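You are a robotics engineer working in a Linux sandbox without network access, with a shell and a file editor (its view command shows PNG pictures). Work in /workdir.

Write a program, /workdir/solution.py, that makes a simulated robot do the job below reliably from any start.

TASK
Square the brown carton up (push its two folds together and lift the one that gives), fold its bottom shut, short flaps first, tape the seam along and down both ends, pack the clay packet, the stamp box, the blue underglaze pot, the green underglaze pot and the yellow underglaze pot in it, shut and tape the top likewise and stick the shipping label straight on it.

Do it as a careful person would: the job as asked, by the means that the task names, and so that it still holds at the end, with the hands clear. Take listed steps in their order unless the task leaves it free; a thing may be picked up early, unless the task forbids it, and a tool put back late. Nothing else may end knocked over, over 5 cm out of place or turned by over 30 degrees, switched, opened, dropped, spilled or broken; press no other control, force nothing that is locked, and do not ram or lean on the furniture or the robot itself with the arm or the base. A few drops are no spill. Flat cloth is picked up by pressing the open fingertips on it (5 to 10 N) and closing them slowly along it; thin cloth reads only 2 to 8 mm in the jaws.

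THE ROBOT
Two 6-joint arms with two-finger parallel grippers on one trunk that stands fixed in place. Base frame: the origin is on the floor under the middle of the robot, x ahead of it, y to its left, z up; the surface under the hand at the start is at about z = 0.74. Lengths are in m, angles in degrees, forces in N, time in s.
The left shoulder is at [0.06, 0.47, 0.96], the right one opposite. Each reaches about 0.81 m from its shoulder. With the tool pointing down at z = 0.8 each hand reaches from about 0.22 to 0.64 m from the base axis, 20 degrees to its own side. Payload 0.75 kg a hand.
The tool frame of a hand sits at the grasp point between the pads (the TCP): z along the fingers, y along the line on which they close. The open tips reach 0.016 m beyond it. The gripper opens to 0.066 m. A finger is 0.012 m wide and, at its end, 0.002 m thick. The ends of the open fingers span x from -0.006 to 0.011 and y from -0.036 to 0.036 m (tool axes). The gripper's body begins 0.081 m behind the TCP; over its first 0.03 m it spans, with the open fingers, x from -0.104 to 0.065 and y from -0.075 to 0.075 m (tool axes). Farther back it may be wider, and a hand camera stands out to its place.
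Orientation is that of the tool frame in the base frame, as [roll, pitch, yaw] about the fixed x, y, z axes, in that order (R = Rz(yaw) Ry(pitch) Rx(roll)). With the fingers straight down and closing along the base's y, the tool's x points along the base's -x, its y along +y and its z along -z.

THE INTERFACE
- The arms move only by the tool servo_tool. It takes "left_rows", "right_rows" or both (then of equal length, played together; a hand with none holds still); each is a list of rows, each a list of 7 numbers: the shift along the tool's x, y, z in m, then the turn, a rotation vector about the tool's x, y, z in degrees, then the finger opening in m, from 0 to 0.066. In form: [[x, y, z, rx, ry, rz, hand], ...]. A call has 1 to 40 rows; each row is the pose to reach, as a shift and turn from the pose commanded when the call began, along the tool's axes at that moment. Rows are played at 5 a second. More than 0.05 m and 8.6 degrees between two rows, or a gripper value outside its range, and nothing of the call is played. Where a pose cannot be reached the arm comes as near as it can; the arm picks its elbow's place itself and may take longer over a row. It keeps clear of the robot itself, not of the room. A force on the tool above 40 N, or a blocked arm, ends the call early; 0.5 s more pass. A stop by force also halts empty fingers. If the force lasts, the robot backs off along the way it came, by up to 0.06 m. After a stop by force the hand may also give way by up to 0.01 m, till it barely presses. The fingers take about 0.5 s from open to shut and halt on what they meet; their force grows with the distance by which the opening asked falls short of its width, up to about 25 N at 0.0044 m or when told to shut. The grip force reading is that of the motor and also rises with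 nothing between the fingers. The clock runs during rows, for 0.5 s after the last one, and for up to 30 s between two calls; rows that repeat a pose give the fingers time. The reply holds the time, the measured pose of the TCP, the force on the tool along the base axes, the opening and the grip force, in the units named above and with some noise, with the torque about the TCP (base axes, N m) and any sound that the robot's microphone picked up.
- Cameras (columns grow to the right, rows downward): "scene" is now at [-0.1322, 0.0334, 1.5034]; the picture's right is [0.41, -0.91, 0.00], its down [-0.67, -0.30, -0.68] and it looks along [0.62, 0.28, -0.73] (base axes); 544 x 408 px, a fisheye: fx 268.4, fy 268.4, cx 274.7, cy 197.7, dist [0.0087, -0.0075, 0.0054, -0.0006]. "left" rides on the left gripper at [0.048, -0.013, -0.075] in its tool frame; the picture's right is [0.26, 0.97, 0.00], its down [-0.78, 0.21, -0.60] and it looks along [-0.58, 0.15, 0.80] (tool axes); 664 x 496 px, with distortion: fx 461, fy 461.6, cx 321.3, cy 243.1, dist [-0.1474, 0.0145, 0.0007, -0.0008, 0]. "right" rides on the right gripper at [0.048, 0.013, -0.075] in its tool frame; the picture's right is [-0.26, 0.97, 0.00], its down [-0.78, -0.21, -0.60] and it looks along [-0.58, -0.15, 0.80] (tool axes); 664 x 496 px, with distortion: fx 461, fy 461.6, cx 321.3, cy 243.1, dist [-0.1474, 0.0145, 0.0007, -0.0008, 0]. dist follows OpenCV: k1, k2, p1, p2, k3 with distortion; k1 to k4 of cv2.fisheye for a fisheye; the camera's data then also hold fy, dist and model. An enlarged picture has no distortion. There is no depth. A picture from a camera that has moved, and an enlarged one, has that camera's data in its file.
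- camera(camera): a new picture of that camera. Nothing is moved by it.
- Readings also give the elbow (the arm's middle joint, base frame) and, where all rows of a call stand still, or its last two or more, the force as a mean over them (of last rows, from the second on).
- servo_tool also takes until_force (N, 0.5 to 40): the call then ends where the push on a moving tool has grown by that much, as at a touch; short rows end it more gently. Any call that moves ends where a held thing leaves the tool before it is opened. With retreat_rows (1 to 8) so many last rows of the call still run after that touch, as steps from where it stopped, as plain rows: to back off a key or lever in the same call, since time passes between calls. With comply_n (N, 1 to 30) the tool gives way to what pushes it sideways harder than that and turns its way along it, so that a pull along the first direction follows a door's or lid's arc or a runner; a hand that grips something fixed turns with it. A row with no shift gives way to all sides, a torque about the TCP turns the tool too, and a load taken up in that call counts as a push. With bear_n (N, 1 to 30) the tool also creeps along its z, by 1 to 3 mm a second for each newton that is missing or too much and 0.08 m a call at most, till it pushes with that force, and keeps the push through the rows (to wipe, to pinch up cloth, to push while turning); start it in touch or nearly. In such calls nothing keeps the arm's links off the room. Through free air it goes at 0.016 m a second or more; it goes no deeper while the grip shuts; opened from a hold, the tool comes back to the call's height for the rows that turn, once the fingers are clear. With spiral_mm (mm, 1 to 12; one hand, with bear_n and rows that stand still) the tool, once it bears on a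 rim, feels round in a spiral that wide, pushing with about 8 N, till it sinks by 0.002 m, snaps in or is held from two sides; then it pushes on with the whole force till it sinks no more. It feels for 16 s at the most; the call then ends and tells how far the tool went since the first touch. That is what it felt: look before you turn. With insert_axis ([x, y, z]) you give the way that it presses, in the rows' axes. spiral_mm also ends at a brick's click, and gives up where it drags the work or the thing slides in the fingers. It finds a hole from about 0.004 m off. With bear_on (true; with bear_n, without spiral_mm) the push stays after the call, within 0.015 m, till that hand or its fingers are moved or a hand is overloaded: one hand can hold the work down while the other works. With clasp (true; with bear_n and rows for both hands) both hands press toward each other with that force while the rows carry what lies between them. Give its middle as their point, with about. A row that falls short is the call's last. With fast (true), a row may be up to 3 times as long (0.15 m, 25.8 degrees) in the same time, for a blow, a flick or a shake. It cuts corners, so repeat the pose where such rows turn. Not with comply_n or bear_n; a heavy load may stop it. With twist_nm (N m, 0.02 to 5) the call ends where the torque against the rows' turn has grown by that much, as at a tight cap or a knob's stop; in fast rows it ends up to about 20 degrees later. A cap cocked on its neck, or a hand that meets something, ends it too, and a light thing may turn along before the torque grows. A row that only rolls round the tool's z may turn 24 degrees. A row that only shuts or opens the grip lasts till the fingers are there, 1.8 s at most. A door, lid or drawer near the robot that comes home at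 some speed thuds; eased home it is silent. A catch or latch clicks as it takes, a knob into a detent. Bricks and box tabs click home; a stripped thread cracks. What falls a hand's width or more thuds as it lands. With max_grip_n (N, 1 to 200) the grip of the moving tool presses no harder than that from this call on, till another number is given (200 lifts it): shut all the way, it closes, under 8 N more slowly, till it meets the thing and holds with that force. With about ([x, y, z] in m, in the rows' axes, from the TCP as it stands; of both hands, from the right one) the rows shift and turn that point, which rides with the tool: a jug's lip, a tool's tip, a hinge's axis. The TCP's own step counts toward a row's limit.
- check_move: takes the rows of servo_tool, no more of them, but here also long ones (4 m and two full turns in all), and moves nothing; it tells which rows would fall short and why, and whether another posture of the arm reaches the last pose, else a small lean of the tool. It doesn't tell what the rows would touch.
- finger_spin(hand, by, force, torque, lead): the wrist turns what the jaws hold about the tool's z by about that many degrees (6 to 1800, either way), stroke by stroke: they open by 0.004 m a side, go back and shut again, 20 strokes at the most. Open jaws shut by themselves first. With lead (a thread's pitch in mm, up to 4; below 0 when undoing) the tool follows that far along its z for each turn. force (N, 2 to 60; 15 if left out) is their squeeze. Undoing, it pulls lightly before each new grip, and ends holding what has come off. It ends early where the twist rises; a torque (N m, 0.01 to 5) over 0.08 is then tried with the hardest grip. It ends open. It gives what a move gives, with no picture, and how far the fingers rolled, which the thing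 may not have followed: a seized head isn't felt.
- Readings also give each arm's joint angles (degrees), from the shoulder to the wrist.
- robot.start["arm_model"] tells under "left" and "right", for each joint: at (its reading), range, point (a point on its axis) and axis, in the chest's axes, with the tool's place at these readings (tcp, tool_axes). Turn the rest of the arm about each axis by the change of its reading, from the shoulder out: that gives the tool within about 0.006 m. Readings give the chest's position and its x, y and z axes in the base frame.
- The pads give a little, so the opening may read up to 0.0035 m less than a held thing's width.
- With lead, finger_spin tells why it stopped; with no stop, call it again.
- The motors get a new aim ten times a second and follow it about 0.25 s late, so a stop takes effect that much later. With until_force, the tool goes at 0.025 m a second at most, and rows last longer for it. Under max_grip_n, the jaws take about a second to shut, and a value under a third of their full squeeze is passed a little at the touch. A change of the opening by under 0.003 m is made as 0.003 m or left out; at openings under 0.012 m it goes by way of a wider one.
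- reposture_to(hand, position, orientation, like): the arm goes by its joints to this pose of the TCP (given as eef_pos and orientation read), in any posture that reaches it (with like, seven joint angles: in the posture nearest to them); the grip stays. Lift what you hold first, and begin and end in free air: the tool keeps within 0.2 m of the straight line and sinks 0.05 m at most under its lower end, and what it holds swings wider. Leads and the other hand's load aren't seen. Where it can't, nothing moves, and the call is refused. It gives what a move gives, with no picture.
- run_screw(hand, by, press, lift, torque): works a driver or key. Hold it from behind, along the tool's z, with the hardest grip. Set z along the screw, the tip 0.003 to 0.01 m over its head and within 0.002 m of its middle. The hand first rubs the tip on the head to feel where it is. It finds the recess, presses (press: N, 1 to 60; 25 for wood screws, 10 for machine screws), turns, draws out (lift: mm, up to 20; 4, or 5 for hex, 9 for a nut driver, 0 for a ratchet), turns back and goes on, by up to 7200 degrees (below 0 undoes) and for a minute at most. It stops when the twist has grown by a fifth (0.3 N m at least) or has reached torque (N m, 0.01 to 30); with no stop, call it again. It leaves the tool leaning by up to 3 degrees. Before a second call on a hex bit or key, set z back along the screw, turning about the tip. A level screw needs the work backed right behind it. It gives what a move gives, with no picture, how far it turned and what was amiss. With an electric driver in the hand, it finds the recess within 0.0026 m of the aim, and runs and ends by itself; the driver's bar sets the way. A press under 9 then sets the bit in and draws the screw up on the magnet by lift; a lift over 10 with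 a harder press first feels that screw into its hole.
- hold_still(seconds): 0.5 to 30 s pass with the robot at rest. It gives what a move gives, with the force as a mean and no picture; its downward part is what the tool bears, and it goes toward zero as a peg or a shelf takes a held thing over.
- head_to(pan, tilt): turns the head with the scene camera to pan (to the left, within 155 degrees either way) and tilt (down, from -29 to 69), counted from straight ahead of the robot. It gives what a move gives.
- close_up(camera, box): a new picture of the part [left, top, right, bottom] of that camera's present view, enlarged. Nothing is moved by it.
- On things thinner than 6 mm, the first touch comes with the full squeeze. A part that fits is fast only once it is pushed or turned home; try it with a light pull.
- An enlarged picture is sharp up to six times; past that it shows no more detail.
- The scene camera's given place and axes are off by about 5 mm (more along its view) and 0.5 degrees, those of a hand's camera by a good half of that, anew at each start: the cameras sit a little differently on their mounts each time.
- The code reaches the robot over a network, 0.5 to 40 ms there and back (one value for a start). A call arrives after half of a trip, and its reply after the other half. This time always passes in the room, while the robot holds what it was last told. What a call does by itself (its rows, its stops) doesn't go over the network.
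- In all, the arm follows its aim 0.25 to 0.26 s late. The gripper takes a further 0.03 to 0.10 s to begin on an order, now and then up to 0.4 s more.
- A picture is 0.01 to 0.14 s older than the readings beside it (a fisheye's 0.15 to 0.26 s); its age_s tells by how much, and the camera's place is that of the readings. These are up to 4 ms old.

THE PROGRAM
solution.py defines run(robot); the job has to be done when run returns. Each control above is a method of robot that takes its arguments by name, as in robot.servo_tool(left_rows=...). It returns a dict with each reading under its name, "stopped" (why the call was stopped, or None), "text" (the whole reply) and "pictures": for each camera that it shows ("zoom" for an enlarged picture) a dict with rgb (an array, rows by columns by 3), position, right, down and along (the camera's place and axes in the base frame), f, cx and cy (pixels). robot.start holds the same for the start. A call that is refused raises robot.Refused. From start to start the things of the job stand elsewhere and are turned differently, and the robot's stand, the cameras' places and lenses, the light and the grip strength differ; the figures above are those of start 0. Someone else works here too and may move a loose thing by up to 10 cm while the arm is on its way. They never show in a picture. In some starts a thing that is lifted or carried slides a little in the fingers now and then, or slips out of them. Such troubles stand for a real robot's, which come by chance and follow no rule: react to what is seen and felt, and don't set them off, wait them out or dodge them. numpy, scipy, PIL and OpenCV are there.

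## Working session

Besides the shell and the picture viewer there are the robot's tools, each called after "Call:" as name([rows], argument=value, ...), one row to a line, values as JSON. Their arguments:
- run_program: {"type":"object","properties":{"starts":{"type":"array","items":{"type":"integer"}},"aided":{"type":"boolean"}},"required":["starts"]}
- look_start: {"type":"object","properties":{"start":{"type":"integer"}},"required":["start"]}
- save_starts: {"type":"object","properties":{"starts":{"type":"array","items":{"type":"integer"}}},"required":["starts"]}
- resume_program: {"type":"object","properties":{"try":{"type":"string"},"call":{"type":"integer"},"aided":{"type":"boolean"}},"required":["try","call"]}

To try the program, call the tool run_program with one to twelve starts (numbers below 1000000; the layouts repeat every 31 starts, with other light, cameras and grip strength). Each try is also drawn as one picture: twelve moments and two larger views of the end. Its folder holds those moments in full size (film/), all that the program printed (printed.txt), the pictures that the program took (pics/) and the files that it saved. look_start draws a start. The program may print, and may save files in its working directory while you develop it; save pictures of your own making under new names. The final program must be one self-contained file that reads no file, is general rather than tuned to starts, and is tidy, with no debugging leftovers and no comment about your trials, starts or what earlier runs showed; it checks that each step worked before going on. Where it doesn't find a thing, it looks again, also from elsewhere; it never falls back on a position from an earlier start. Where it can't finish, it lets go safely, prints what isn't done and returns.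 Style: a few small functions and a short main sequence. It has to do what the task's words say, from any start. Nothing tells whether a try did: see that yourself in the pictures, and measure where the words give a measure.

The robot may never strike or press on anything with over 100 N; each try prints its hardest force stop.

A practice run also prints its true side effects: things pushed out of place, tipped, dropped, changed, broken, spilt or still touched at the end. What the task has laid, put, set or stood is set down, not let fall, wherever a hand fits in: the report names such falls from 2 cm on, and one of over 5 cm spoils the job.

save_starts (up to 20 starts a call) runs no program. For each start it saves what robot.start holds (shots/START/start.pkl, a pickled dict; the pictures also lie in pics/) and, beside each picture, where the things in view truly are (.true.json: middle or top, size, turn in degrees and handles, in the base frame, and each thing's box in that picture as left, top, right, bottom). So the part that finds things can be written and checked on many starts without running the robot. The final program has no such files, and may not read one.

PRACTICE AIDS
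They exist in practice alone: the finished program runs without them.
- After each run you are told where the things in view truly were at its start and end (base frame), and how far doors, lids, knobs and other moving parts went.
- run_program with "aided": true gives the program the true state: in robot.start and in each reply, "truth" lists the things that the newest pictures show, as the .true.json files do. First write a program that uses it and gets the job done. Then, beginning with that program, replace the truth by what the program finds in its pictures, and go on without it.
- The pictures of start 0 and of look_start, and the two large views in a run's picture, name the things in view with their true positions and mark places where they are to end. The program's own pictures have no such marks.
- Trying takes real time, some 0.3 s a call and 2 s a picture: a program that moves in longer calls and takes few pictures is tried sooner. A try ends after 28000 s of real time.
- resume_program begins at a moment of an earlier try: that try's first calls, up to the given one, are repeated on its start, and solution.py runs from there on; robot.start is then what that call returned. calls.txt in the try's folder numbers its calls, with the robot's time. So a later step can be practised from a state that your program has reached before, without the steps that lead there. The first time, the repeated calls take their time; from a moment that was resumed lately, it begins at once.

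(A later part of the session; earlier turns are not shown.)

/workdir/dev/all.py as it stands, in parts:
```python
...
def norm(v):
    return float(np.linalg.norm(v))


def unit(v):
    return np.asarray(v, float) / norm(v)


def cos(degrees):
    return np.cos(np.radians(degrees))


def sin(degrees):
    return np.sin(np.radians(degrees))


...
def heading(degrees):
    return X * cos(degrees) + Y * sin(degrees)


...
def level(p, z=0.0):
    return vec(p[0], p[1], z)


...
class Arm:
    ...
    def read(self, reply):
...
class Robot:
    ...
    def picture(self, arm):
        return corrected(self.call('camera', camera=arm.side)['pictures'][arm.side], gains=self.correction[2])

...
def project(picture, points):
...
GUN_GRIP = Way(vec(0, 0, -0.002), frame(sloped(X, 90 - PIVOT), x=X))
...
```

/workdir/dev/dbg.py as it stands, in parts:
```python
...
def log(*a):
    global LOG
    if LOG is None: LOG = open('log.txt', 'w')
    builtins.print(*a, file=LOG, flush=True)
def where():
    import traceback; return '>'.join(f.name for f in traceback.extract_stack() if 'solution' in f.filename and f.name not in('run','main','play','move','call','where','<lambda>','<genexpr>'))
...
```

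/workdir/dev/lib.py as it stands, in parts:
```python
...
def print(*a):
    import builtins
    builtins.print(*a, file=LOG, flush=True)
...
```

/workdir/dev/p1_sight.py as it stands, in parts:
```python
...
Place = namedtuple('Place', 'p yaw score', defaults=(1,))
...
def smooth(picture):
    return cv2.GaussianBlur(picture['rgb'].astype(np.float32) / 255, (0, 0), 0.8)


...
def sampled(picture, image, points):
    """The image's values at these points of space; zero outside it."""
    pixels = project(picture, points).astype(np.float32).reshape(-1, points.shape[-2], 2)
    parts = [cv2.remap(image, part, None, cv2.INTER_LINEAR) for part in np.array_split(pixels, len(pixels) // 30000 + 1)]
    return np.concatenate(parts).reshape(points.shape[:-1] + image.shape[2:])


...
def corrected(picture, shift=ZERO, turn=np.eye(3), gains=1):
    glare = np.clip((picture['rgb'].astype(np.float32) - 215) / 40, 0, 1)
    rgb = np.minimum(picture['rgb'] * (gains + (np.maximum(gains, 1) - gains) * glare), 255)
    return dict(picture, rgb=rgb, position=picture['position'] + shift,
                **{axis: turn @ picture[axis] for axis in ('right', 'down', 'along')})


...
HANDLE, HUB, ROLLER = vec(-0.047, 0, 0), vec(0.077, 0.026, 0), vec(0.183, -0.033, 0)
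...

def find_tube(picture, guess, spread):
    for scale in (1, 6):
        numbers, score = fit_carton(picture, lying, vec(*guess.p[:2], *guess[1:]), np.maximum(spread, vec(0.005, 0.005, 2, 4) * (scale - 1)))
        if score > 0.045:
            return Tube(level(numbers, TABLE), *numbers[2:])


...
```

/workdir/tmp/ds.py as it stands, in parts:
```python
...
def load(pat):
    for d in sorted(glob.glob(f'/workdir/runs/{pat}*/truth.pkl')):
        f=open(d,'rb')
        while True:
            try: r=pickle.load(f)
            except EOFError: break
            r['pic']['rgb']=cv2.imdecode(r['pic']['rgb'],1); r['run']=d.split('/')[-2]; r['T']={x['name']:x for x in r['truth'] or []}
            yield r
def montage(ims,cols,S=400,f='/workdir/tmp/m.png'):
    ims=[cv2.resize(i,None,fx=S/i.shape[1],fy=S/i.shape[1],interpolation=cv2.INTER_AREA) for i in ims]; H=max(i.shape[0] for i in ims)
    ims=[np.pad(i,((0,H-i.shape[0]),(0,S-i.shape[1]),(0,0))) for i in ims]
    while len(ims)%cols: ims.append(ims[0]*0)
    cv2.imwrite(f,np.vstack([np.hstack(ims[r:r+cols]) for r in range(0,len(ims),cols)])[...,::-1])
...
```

Call:
resume_program(try="100_start22", call=382, aided=true)

```text
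start 22: the program ran to its end; ended at 928 s after 57 calls; force stops 0; side effects: none; picture: runs/102_start22/film.png
truly, at the start (base frame, m): brown carton middle [0.429, -0.042, 0.742], turned -90.0 degrees; clay packet middle [0.393, 0.279, 0.759], turned 7.0 degrees; brown carton inside top [0.38, -0.042, 0.818], turned -90.0 degrees; stamp box middle [0.492, 0.137, 0.756], turned -51.0 degrees; blue underglaze pot middle [0.34, 0.128, 0.763], turned -78.0 degrees; green underglaze pot middle [0.501, 0.263, 0.763], turned 10.0 degrees; yellow underglaze pot middle [0.318, 0.215, 0.763], turned 116.0 degrees; shipping label middle [0.613, 0.182, 0.815], turned -79.0 degrees; brown carton left bottom flap middle [0.339, -0.007, 0.748], turned to 0.0 degrees (shut 90.0, open 0.0); brown carton front bottom flap middle [0.335, -0.042, 0.742], turned to 0.0 degrees (shut 90.0, open 0.0); label feeder middle [0.639, 0.186, 0.777], turned -79.0 degrees; brown carton left wall middle [0.429, -0.007, 0.748], turned to 2.0 degrees (shut 90.0, open 0.0); brown carton back bottom flap middle [0.335, -0.192, 0.751], turned to 0.0 degrees (shut 90.0, open 0.0); brown carton left top flap middle [0.519, -0.007, 0.748], turned to 0.0 degrees (shut 90.0, open 0.0); brown carton back wall middle [0.429, -0.192, 0.751], turned to 178.0 degrees (shut 90.0, open 0.0); middle mould piece middle [0.5, 0.579, 0.779], turned -85.0 degrees
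truly, at the end (base frame, m): brown carton middle [0.442, -0.046, 0.797], turned -43.0 degrees; clay packet middle [0.337, -0.046, 0.766], turned 135.0 degrees; stamp box middle [0.454, -0.147, 0.763], turned -44.0 degrees; green underglaze pot middle [0.384, -0.088, 0.767], turned 59.0 degrees; shipping label middle [0.613, 0.182, 0.815], turned -79.0 degrees; red tape gun middle [0.469, -0.486, 0.769], turned -17.0 degrees; middle mould piece middle [0.5, 0.579, 0.779], turned -85.0 degrees; middle mould piece middle [0.435, 0.664, 0.779], turned -98.0 degrees; brown carton back top flap middle [0.367, -0.134, 0.853], turned to 90.4 degrees (shut 90.0, open 0.0); brown carton right top flap middle [0.444, -0.155, 0.846], turned to 95.2 degrees (shut 90.0, open 0.0); brown carton back wall middle [0.341, -0.162, 0.797], turned to 92.5 degrees (shut 90.0, open 0.0); pressure block middle [0.545, 0.665, 0.775], turned -86.0 degrees; red wedge middle [0.425, 0.786, 0.797], turned -90.0 degrees; brown carton right wall middle [0.473, -0.181, 0.797], turned to 87.5 degrees (shut 90.0, open 0.0)
truly, parts that move: brown carton left bottom flap turns from 90 (shut) to 0 (open) degrees: 0 at the start, -3.3 to 150.6 on the way, 89.7 at the end; brown carton front bottom flap turns from 90 (shut) to 0 (open) degrees: 0 at the start, -33.3 to 90.4 on the way, 90.1 at the end; brown carton left wall turns from 90 (shut) to 0 (open) degrees: 2 at the start, 2 to 135 on the way, 87.5 at the end; brown carton back bottom flap turns from 90 (shut) to 0 (open) degrees: 0 at the start, -28.8 to 90.4 on the way, 90 at the end; brown carton left top flap turns from 90 (shut) to 0 (open) degrees: 0 at the start, -85.9 to 146.5 on the way, 91.7 at the end; brown carton back wall turns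 from 90 (shut) to 0 (open) degrees: 178 at the start, 45 to 178 on the way, 92.5 at the end; brown carton front top flap turns from 90 (shut) to 0 (open) degrees: 0 at the start, -133.7 to 90.4 on the way, 90.4 at the end; brown carton back top flap turns from 90 (shut) to 0 (open) degrees: 0 at the start, -110.1 to 90.5 on the way, 90.4 at the end
```

```bash
cd /workdir; cat > dev/t.sh <<'E'
#!/bin/bash
# t.sh RUN... : tape logs
cd /workdir; for r in "$@"; do for d in runs/$r*; do echo == $d; grep 'pv \|heard\|## tape\|seen -\?[0-9]\|FAIL\|no IK\|stopped\|strip' $d/log.txt | sed 's/   ! [0-9]* [a-z_>]* heard:/>>/; s/ l:[-0-9,]*//; s/rip/r/g' | awk '/^>>/{printf " %s",$0; next} {printf "\n%s",$0} END{print ""}' | cut -c1-130; done; done
E
chmod +x dev/t.sh; dev/t.sh 101 102
```

```text
== runs/101_start5

## tape2 394
406 seen -86,24,61 held -4,0,-11 -2,14,-4
408 seen -107,4,47 held -9,2,-6 -3,13,-4
-155,40 115 pv 13 4 true -161,-8,43 be 115 ln 0 f 5,-6,-6
-150,-45 132 pv 13 4 true -152,-3,-38 be 132 ln 0 f 9,-8,-4
-126,-45 132 pv 14 4 true -129,-1,-45 be 133 ln 0 f -8,7,-6 >> r
-125,-36 132,9 pv 13 -2 true -125,-1,-38 be 127 ln -1 f -13,4,-6 >> r
-125,-4 128,8 pv 14 -4 true -126,-1,-15 be 122 ln -1 f -7,1,-9
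-125,2 124,1 pv 13 1 true -126,-2,-7 be 121 ln -1 f -7,8,-4
-122,30 116 pv 13 2 true -130,-5,22 be 114 ln -1 f -6,8,-3
-97,26 108 pv 13 2 true -106,-3,18 be 106 ln 0 f -4,8,-3 >> r
-95,12 105,1,11 pv 11 5 true -109,-9,12 be 105 ln -1 f -5,6,11
419 seen -107,-7,12 miss -10,-4,0 >> r
-60,12 96,1,11 pv 10 4 true -59,-6,12 be 96 ln -2 f -2,3,10 >> r, r
-10,12 82,1,11 pv 10 3 true -14,-9,11 be 80 ln -2 f -1,0,8
423 seen -12,-7,12 miss -11,-10,0 >> r
40,12 64,1,10 pv 8 0 true 28,-9,11 be 59 ln -5 f -3,-4,6 >> r
80,12 40,1,8 pv 8 -3 true 70,-9,10 be 33 ln -5 f -5,-5,1
426 seen 70,-8,12 miss -20,-18,0 >> r
104,12 32,0,7 pv 8 -3 true 100,-1,9 be 26 ln -6 f -9,-7,0
106,12 30,0,1 pv 8 1 true 102,-1,13 be 26 ln -6 f -8,-7,-4
134,10 28 pv 8 1 true 131,3,14 be 25 ln -5 f -9,-8,-4
134,-12 24 pv 8 1 true 129,3,-6 be 20 ln -4 f -10,-9,-4
125,-14 23 pv 8 1 true 125,3,-10 be 20 ln -5 f 3,1,-2 >> r
125,-18 23,-7 pv 6 5 true 123,-2,-14 be 21 ln -7 f 7,0,-6 >> r
125,-45 23,-7 pv 2 7 true 125,-15,-44 be 24 ln -11 f 4,-1,-1 >> snap
125,-45 45,-6 pv -1 10 true 129,-26,-50 be 48 ln -14 f 13,8,-6
125,-45 60,-4 pv -1 10 true 136,-25,-46 be 64 ln -14 f 9,7,-4
170,-40 60 pv 10 4 true 174,9,-45 be 59 ln -2 f -5,-6,-5
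170,70 75 pv 11 5 true 175,10,58 be 74 ln -3 f 1,0,-7
== runs/102_start22

## tape2 382
393 seen -103,-5,66 held 8,0,-12 -1,4,0
395 seen -107,8,50 held 7,2,-8 0,5,0
-155,40 115 pv 6 0 true -160,-4,35 be 115 ln 1 f 4,-6,-5
-150,-45 132 pv 6 0 true -152,-2,-52 be 131 ln 0 f 5,-5,-2
-126,-45 132 pv 6 -1 true -128,-1,-59 be 132 ln 0 f -6,6,-6 >> r
-125,-36 132,9 pv 5 -7 true -125,-1,-52 be 127 ln -1 f -12,4,-6 >> r
-125,-4 128,8 pv 6 -9 true -125,0,-25 be 122 ln 0 f -8,3,-7
-125,2 124,1 pv 7 -4 true -126,3,-17 be 121 ln 1 f -6,6,-5
-122,30 116 pv 9 -1 true -127,9,16 be 115 ln 4 f -5,6,-4
-97,26 108 pv 8 -1 true -101,6,15 be 107 ln 2 f -3,7,-4 >> r
-95,12 105,1,11 pv 6 5 true -91,-1,12 be 110 ln 1 f -2,3,7
406 seen -94,5,12 miss 0,6,0 >> r, r
-60,12 96,1,11 pv 6 8 true -45,-9,13 be 104 ln 0 f -2,3,6 >> r, r
-10,12 82,1,11 pv 5 9 true 21,-9,13 be 92 ln 0 f -2,1,5
410 seen 15,0,12 miss 21,6,0 >> r
40,12 64,1,10 pv 3 2 true 33,-5,11 be 65 ln -1 f -2,-2,11 >> r
80,12 40,1,8 pv 3 -5 true 53,-10,11 be 35 ln -2 f -4,-3,7
413 seen 91,22,12 miss 29,23,0
104,12 32,0,7 pv 2 -6 true 65,-28,11 be 26 ln -2 f -5,-4,5
106,12 30,0,1 pv 3 -2 true 66,-31,11 be 27 ln -3 f -5,-3,-2
134,10 28 pv 4 -1 true 94,-24,11 be 26 ln -1 f -5,-5,-1
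134,-12 24 pv 3 -3 true 93,-21,10 be 18 ln -1 f -3,-3,4
125,-14 23 pv 3 -4 true 83,-21,9 be 16 ln -1 f 4,2,4
125,-18 23,-7 pv 3 -4 true 48,-24,11 be 13 ln -4 f 6,4,-1
125,-45 23,-7 pv 1 -8 true 41,-26,11 be 8 ln -5 f 2,0,7
125,-45 45,-6 pv -1 -11 true 22,-30,10 be 26 ln -5 f 5,3,6
125,-45 60,-4 pv -3 -14 true 18,-28,10 be 39 ln -5 f 2,4,11
170,-40 60 pv -3 -15 true 79,-30,10 be 39 ln -5 f -4,-3,10 >> snap
170,70 75 pv 0 4 true 152,-39,58 be 78 ln -5 f 1,1,-7
```

```bash
cd /workdir; cat tmp/tg.py; cat tmp/ds.py | head -40; ls runs/102_start22/pics | grep png | tr '\n' ' '; grep 'gun score' runs/10[12]_*/log.txt | awk '{printf "%s ",$NF}'
```

```text
import sys,pickle,glob; sys.path.insert(0,'/workdir/dev'); sys.path.insert(0,'/workdir/tmp')
exec(''.join(open(f).read() for f in sorted(glob.glob('/workdir/dev/p?_*.py'))))
log=lambda *a:0
def recs(run):
    f=open(run+'/truth.pkl','rb')
    while True:
        try: yield pickle.load(f)
        except EOFError: return
ims=[]
for run in [r for a in sys.argv[1:] for r in sorted(glob.glob(f'/workdir/runs/{a}*'))]:
  for r in recs(run):
    T={x['name']:x for x in r['truth'] or []}; g=T.get('red tape gun')
    if r['cam']!='zoom' or not g or g['centre'][2]<.85 or r['arms'][1][2]>.03: continue
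    pic=dict(r['pic'],rgb=cv2.imdecode(r['pic']['rgb'],1)); pic=corrected(pic,*r['correction'])
    p,R=r['arms'][1][:2]; axes=R@GUN_GRIP.R.T; o=p-axes@GUN_GRIP.p
    u=project(pic,o+axes@ROLLER)[0]
    if pic['f']<1200 or not(0<u[0]<pic['rgb'].shape[1]): continue
    o2,A,sc=fit_held(pic,HELD_GUN,'red',o,axes,GUN_GRIP.p,vec(.007,.005,.005,3,7,3))
    h=np.array(g['handles'][0]); d=unit(np.array(g['centre'])-h); gz=unit(np.cross(d,axes[:,1])); gx=cos(11)*d-sin(11)*np.cross(gz,d); gy=np.cross(gz,gx); tr=h+gx*.235+gy*ROLLER[1]
    Bx=np.column_stack([heading(138),heading(48),Z])
    print(run[-12:],r['n'],round(sc,2),'roller err',((o2+A@ROLLER-tr)@Bx*1000).round(),'handle err',((o2-h)@Bx*1000).round(),'moved',((o2+A@ROLLER-o-axes@ROLLER)@Bx*1000).round(),'rot',rotvec(axes.T@A).round())
    im=np.ascontiguousarray(pic['rgb'][...,::-1].astype(np.uint8))
    for q in project(pic,o2+HELD_GUN.points@A.T): cv2.circle(im,(int(q[0]),int(q[1])),1,(255,255,0),-1)
    ims.append(cv2.resize(im,(480,480)))
ims=ims[:12]
while len(ims)%3: ims.append(ims[0]*0)
cv2.imwrite('/workdir/tmp/m.png',np.vstack([np.hstack(ims[i:i+3]) for i in range(0,len(ims),3)]))
import sys,glob,pickle; sys.path.insert(0,'/workdir/dev')
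import cv2,numpy as np
def load(pat):
    for d in sorted(glob.glob(f'/workdir/runs/{pat}*/truth.pkl')):
        f=open(d,'rb')
        while True:
            try: r=pickle.load(f)
            except EOFError: break
            r['pic']['rgb']=cv2.imdecode(r['pic']['rgb'],1); r['run']=d.split('/')[-2]; r['T']={x['name']:x for x in r['truth'] or []}
            yield r
def montage(ims,cols,S=400,f='/workdir/tmp/m.png'):
    ims=[cv2.resize(i,None,fx=S/i.shape[1],fy=S/i.shape[1],interpolation=cv2.INTER_AREA) for i in ims]; H=max(i.shape[0] for i in ims)
    ims=[np.pad(i,((0,H-i.shape[0]),(0,S-i.shape[1]),(0,0))) for i in ims]
    while len(ims)%cols: ims.append(ims[0]*0)
    cv2.imwrite(f,np.vstack([np.hstack(ims[r:r+cols]) for r in range(0,len(ims),cols)])[...,::-1])
import json
def starts(cam='scene'):
    for s in range(31):
        st=pickle.load(open(f'/workdir/shots/{s}/start.pkl','rb')); T={}
        for f in glob.glob(f'/workdir/shots/{s}/pics/*.true.json'):
            t=json.load(open(f)); t=t['things'] if isinstance(t,dict) else t
            for x in t: T[x['name']]=x
        p=st['pictures'][cam]
        for k in('position','right','down','along'): p[k]=np.array(p[k])
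        yield dict(run=str(s),pic=p,T=T,cam=cam,n=0,start=st)
cv2.imwrite('/workdir/tmp/m.png',np.zeros((8,8,3),np.uint8))
434_zoom.png 435_zoom.png 446_zoom.png 448_zoom.png 459_zoom.png 463_zoom.png 467_zoom.png 490_right.png 494_zoom.png 0.67 0.66 0.65 0.58 0.62 0.68 0.67 0.66 0.56 0.61 
```

```bash
cd /workdir; python3 tmp/tg.py 101 102 | cut -c1-150
```

```text
s/101_start5 406 0.67 roller err [ 2. -5.  2.] handle err [ 22.   4. -45.] moved [14. 31.  4.] rot [-2. 14. -4.]
s/101_start5 408 0.65 roller err [ 1.  5. -3.] handle err [ 22.   1. -50.] moved [ 14.  36. -11.] rot [-0. 13. -3.]
s/101_start5 419 0.64 roller err [ 0.  2. -1.] handle err [ 15.   0. -50.] moved [ 16.  28. -10.] rot [-0. 11. -4.]
s/101_start5 423 0.57 roller err [1. 1. 4.] handle err [  1.  -4. -47.] moved [ -1.  21. -16.] rot [-1. 11. -1.]
s/101_start5 426 0.62 roller err [ 0. -0.  3.] handle err [-44.   0. -25.] moved [-33.  17.   0.] rot [2. 6. 3.]
/102_start22 393 0.68 roller err [ 2. -9.  1.] handle err [ 19.   2. -47.] moved [-2. -0.  8.] rot [-1.  4. -0.]
/102_start22 395 0.67 roller err [2. 1. 1.] handle err [ 20.   4. -48.] moved [-2. 10.  5.] rot [ 0.  5. -0.]
/102_start22 406 0.66 roller err [-8.  9. -4.] handle err [ 19.   3. -48.] moved [ 5. 17.  6.] rot [ 0.  8. -2.]
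/102_start22 410 0.56 roller err [-14.  14. -12.] handle err [  1.  -7. -63.] moved [17. 22. -6.] rot [-2. 12. -4.]
/102_start22 413 0.51 roller err [-32.  22. -37.] handle err [-72.   3. -70.] moved [-40.  21. -30.] rot [-10.   9.   7.]
```

View /workdir/tmp/m.png

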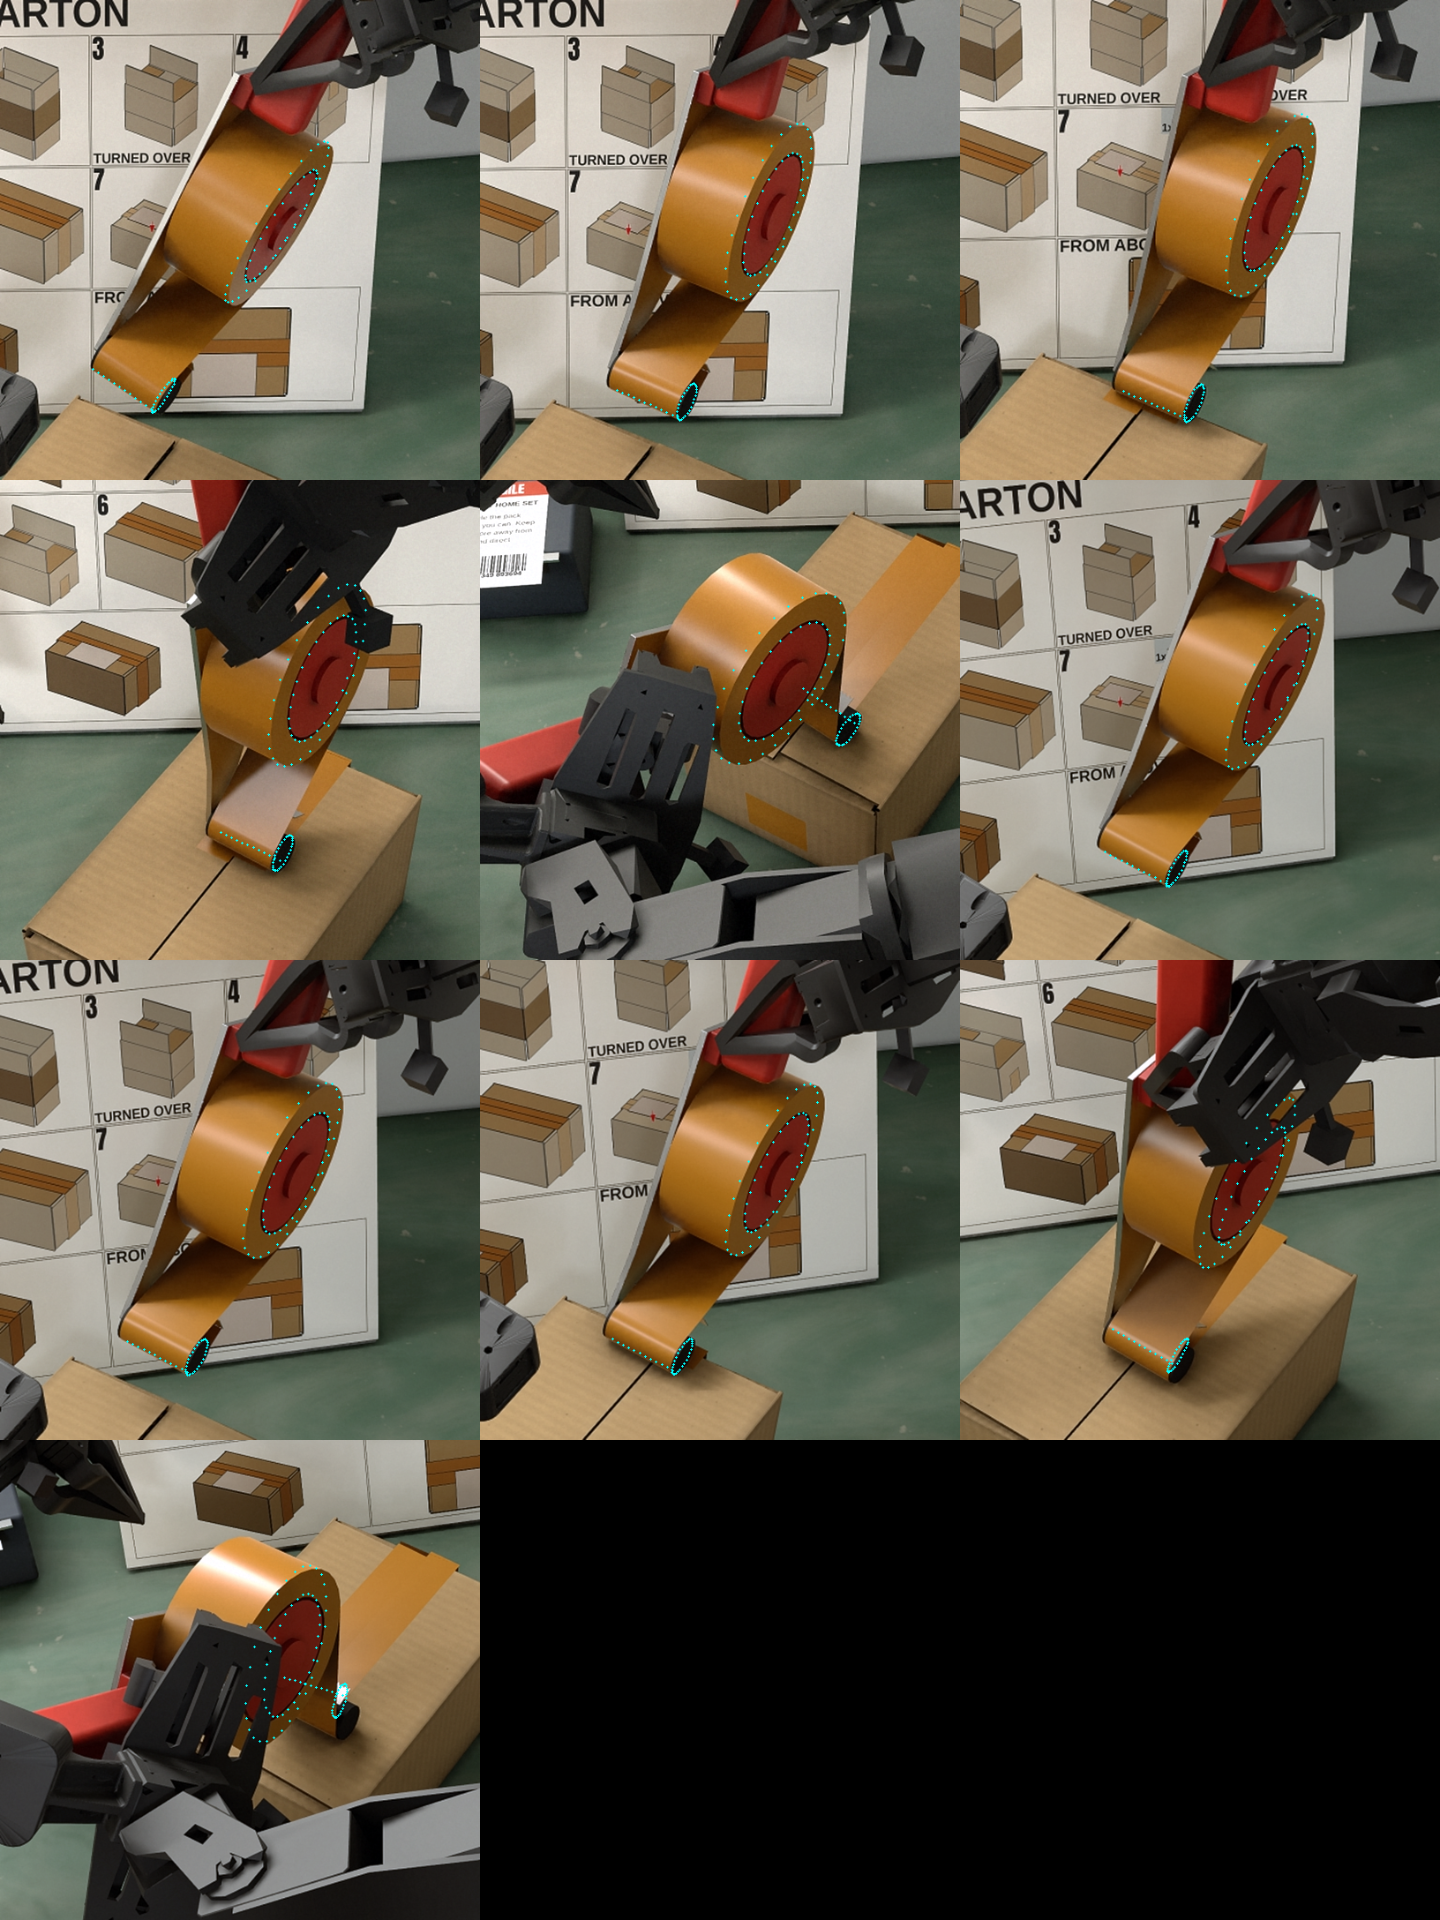

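```bash
cd /workdir; python3 - <<'E'
f='dev/p1_sight.py'; s=open(f).read()
s=s.replace('''def find_tube(picture''','''def find_roller(picture, guess, t, s):
    """Where the gun's roller is on the level of the guess, going by its black end."""
    light = np.clip((smooth(picture).max(axis=-1) - 0.17) * 6, 0, 1)
    steps, angles = np.arange(-0.05, 0.0505, 0.001), np.arange(0, 360, 20)[:, None]
    points = (guess + steps[:, None, None] * t + steps[:, None] * s).reshape(-1, 1, 3)
    core, inside, outside = (sampled(picture, light, points - s * 0.025 + (t * cos(angles) + Z * sin(angles)) * radius).mean(axis=1)
                             for radius in (0.005, 0.0095, 0.0155))
    scores = outside - (core + inside) / 2 - np.linalg.norm(points[:, 0] - guess, axis=1) * 2
    log('   roller score', round(scores.max(), 2))
    return (points[scores.argmax(), 0],) if scores.max() > 0.35 else None


def find_tube(picture''')
open(f,'w').write(s)
E
cat > tmp/tr.py <<'E'
import sys,pickle,glob; sys.path.insert(0,'/workdir/tmp')
exec(''.join(open(f).read() for f in sorted(glob.glob('/workdir/dev/p?_*.py'))))
from ds import load
sc=[]; log=lambda *a:sc.append(a[1])
for a in sys.argv[1:]:
  for r in load(a):
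    g=r['T'].get('red tape gun')
    if r['cam']!='zoom' or not g or g['centre'][2]<.85 or r['arms'][1][2]>.03 or r['pic']['f']<1200: continue
    pic=corrected(r['pic'],*r['correction']); p,R=r['arms'][1][:2]; axes=R@GUN_GRIP.R.T
    h=np.array(g['handles'][0]); d=unit(np.array(g['centre'])-h); gz=unit(np.cross(d,axes[:,1])); gx=cos(11)*d-sin(11)*np.cross(gz,d); gy=np.cross(gz,gx); tr=h+gx*.235+gy*ROLLER[1]
    z=[z for z in(.866,.9425) if abs(tr[2]-z)<.006]
    if not z: continue
    t,s=heading(138),heading(48); x=find_roller(pic,level(tr,z[0])+t*.025+s*.012,t,s)
    print(r['run'],r['n'],sc[-1],x and (((x[0]-tr)@np.c_[t,s])*1000).round(),end=' | ')
E
python3 tmp/tr.py 099 100 101 102; echo; dev/t.sh 100_start22 | sed -n '/97,12 36/,/170,-40/p' | grep -o '^[-0-9,]* [-0-9,]*\|>>.*' | tr '\n' ' '
```

```text
099_start7 174 0.58 [4. 0.] | 099_start7 178 0.65 [8. 1.] | 100_start2 199 0.67 [6. 0.] | 100_start2 203 0.68 [6. 3.] | 100_start20 197 0.75 [-8.  2.] | 100_start20 201 0.64 [0. 1.] | 100_start20 473 0.67 [-9.  1.] | 100_start20 477 0.51 [-16.   4.] | 100_start22 181 0.56 [8. 0.] | 100_start22 185 0.59 [ 4. -1.] | 100_start22 405 0.51 [-2.  7.] | 100_start22 409 0.48 [-1.  2.] | 100_start5 189 0.69 [2. 0.] | 100_start5 193 0.59 [2. 1.] | 100_start5 418 0.62 [-6.  0.] | 100_start5 422 0.55 [3. 2.] | 100_start7 180 0.52 [4. 0.] | 100_start7 184 0.64 [3. 2.] | 101_start5 419 0.79 [-2.  2.] | 101_start5 423 0.57 [0. 4.] | 101_start5 426 0.52 [ 2. -1.] | 102_start22 406 0.65 [-5.  8.] | 102_start22 410 0.5 [2. 3.] | 102_start22 413 0.45 [-7.  1.] | 
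97,12 36,0,9 112,12 32,0,6 116,12 30,0,1 140,8 28 140,-18 24 >> r 127,-18 23,-8 >> r 127,-40 23,-8 >> snap 127,-40 45,-7 127,-40 60,-5 170,-40 60 97,12 36,0,9 112,12 32,0,6 116,12 30,0,1 >> snap 140,8 28 140,-18 24 >> r 127,-18 23,-8 127,-40 23,-8 >> snap 127,-40 45,-7 127,-40 60,-5 170,-40 60 
```

```bash
cd /workdir; cat >> tmp/tr.py <<'E'
    im=np.ascontiguousarray(pic['rgb'].astype(np.uint8)); an=np.arange(0,360,20)[:,None]
    for c,col in((x[0],(0,255,255)),(tr,(255,0,255))):
        for q in project(pic,c-s*.025+(t*cos(an)+Z*sin(an))*.012): cv2.circle(im,(int(q[0]),int(q[1])),1,col,-1)
    u,v=project(pic,tr-s*.025)[0].astype(int); im=np.pad(im,((60,60),(60,60),(0,0)))[v:v+120,u:u+120]; globals().setdefault('ims',[]).append(im)
from ds import montage; montage(ims,8,180)
E
python3 tmp/tr.py 099 100 101 102 >/dev/null
```

```text
(no output)
```

View /workdir/tmp/m.png

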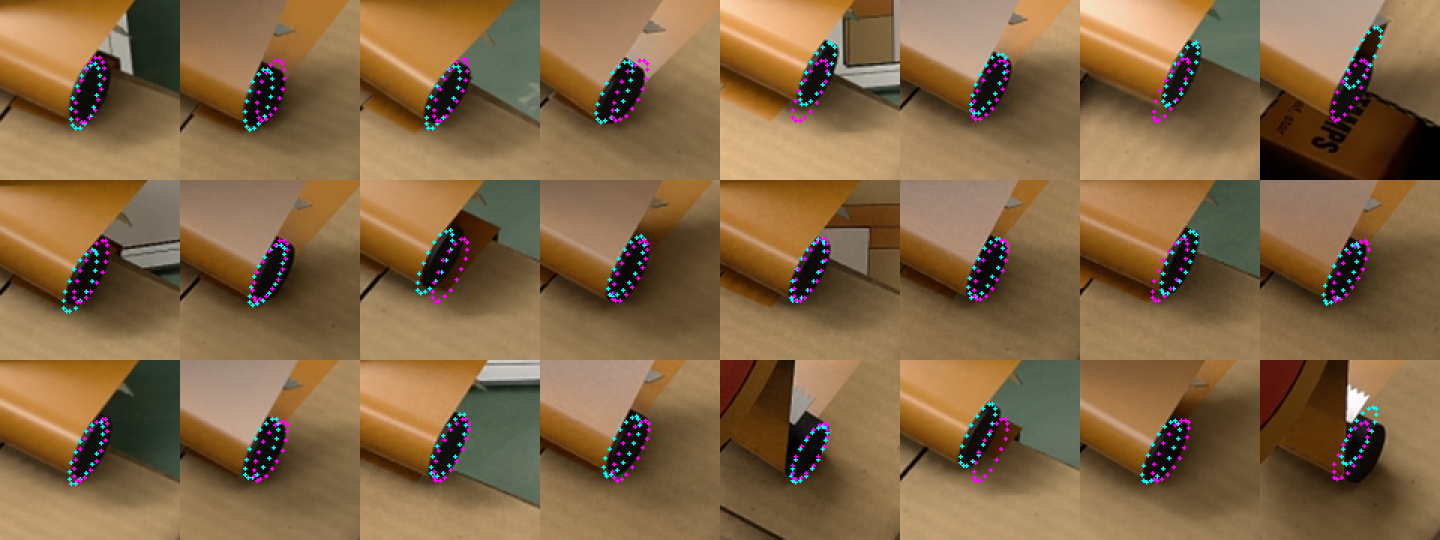

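```bash
cd /workdir; python3 - <<'E'
f='dev/p1_sight.py'; s=open(f).read()
a=s.index('def find_roller'); b=s.index('def find_tube')
s=s[:a]+'''def find_roller(picture, guess, t, s):
    """Where the gun's roller is on the level of the guess, going by its black end."""
    light = np.clip((smooth(picture).max(axis=-1) - 0.17) * 6, 0, 1)
    steps, angles = np.arange(-0.05, 0.0505, 0.001), np.arange(0, 360, 20)[:, None]
    points, spokes = (guess + steps[:, None, None] * t + steps[:, None] * s).reshape(-1, 1, 3), t * cos(angles) + Z * sin(angles)
    end = -s * np.where(spokes @ (guess - picture['position']) > 0, 0.028, 0.024)[:, None]
    core, inside, outside = (sampled(picture, light, points + end + spokes * radius).mean(axis=1) for radius in (0.005, 0.01, 0.015))
    scores = outside - (core + inside) / 2 - np.linalg.norm(points[:, 0] - guess, axis=1) * 2
    log('   roller score', round(scores.max(), 2))
    return Place(points[scores.argmax(), 0], 0) if scores.max() > 0.35 else None


'''+s[b:]
open(f,'w').write(s)
E
python3 tmp/tr.py 099 100 101 102 | sed 's/[0-9]*_start//g'
```

```text
7 174 0.63 [1. 0.] | 7 178 0.74 [5. 1.] | 2 199 0.74 [5. 0.] | 2 203 0.87 [5. 2.] | 20 197 0.64 [-5.  1.] | 20 201 0.73 [0. 0.] | 20 473 0.63 [-9.  1.] | 20 477 0.45 [15. -3.] | 22 181 0.56 [4. 0.] | 22 185 0.72 [ 1. -1.] | 22 405 0.59 [-5.  6.] | 22 409 0.56 [-0.  1.] | 5 189 0.71 [ 4. -1.] | 5 193 0.74 [3. 1.] | 5 418 0.67 [-6.  0.] | 5 422 0.66 [2. 2.] | 7 180 0.53 [1. 0.] | 7 184 0.75 [3. 2.] | 5 419 0.67 [-4.  3.] | 5 423 0.74 [-3.  4.] | 5 426 0.56 [1. 2.] | 22 406 0.69 [-4.  7.] | 22 410 0.59 [-1.  3.] | 22 413 0.49 [ 0. -4.] | 
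```

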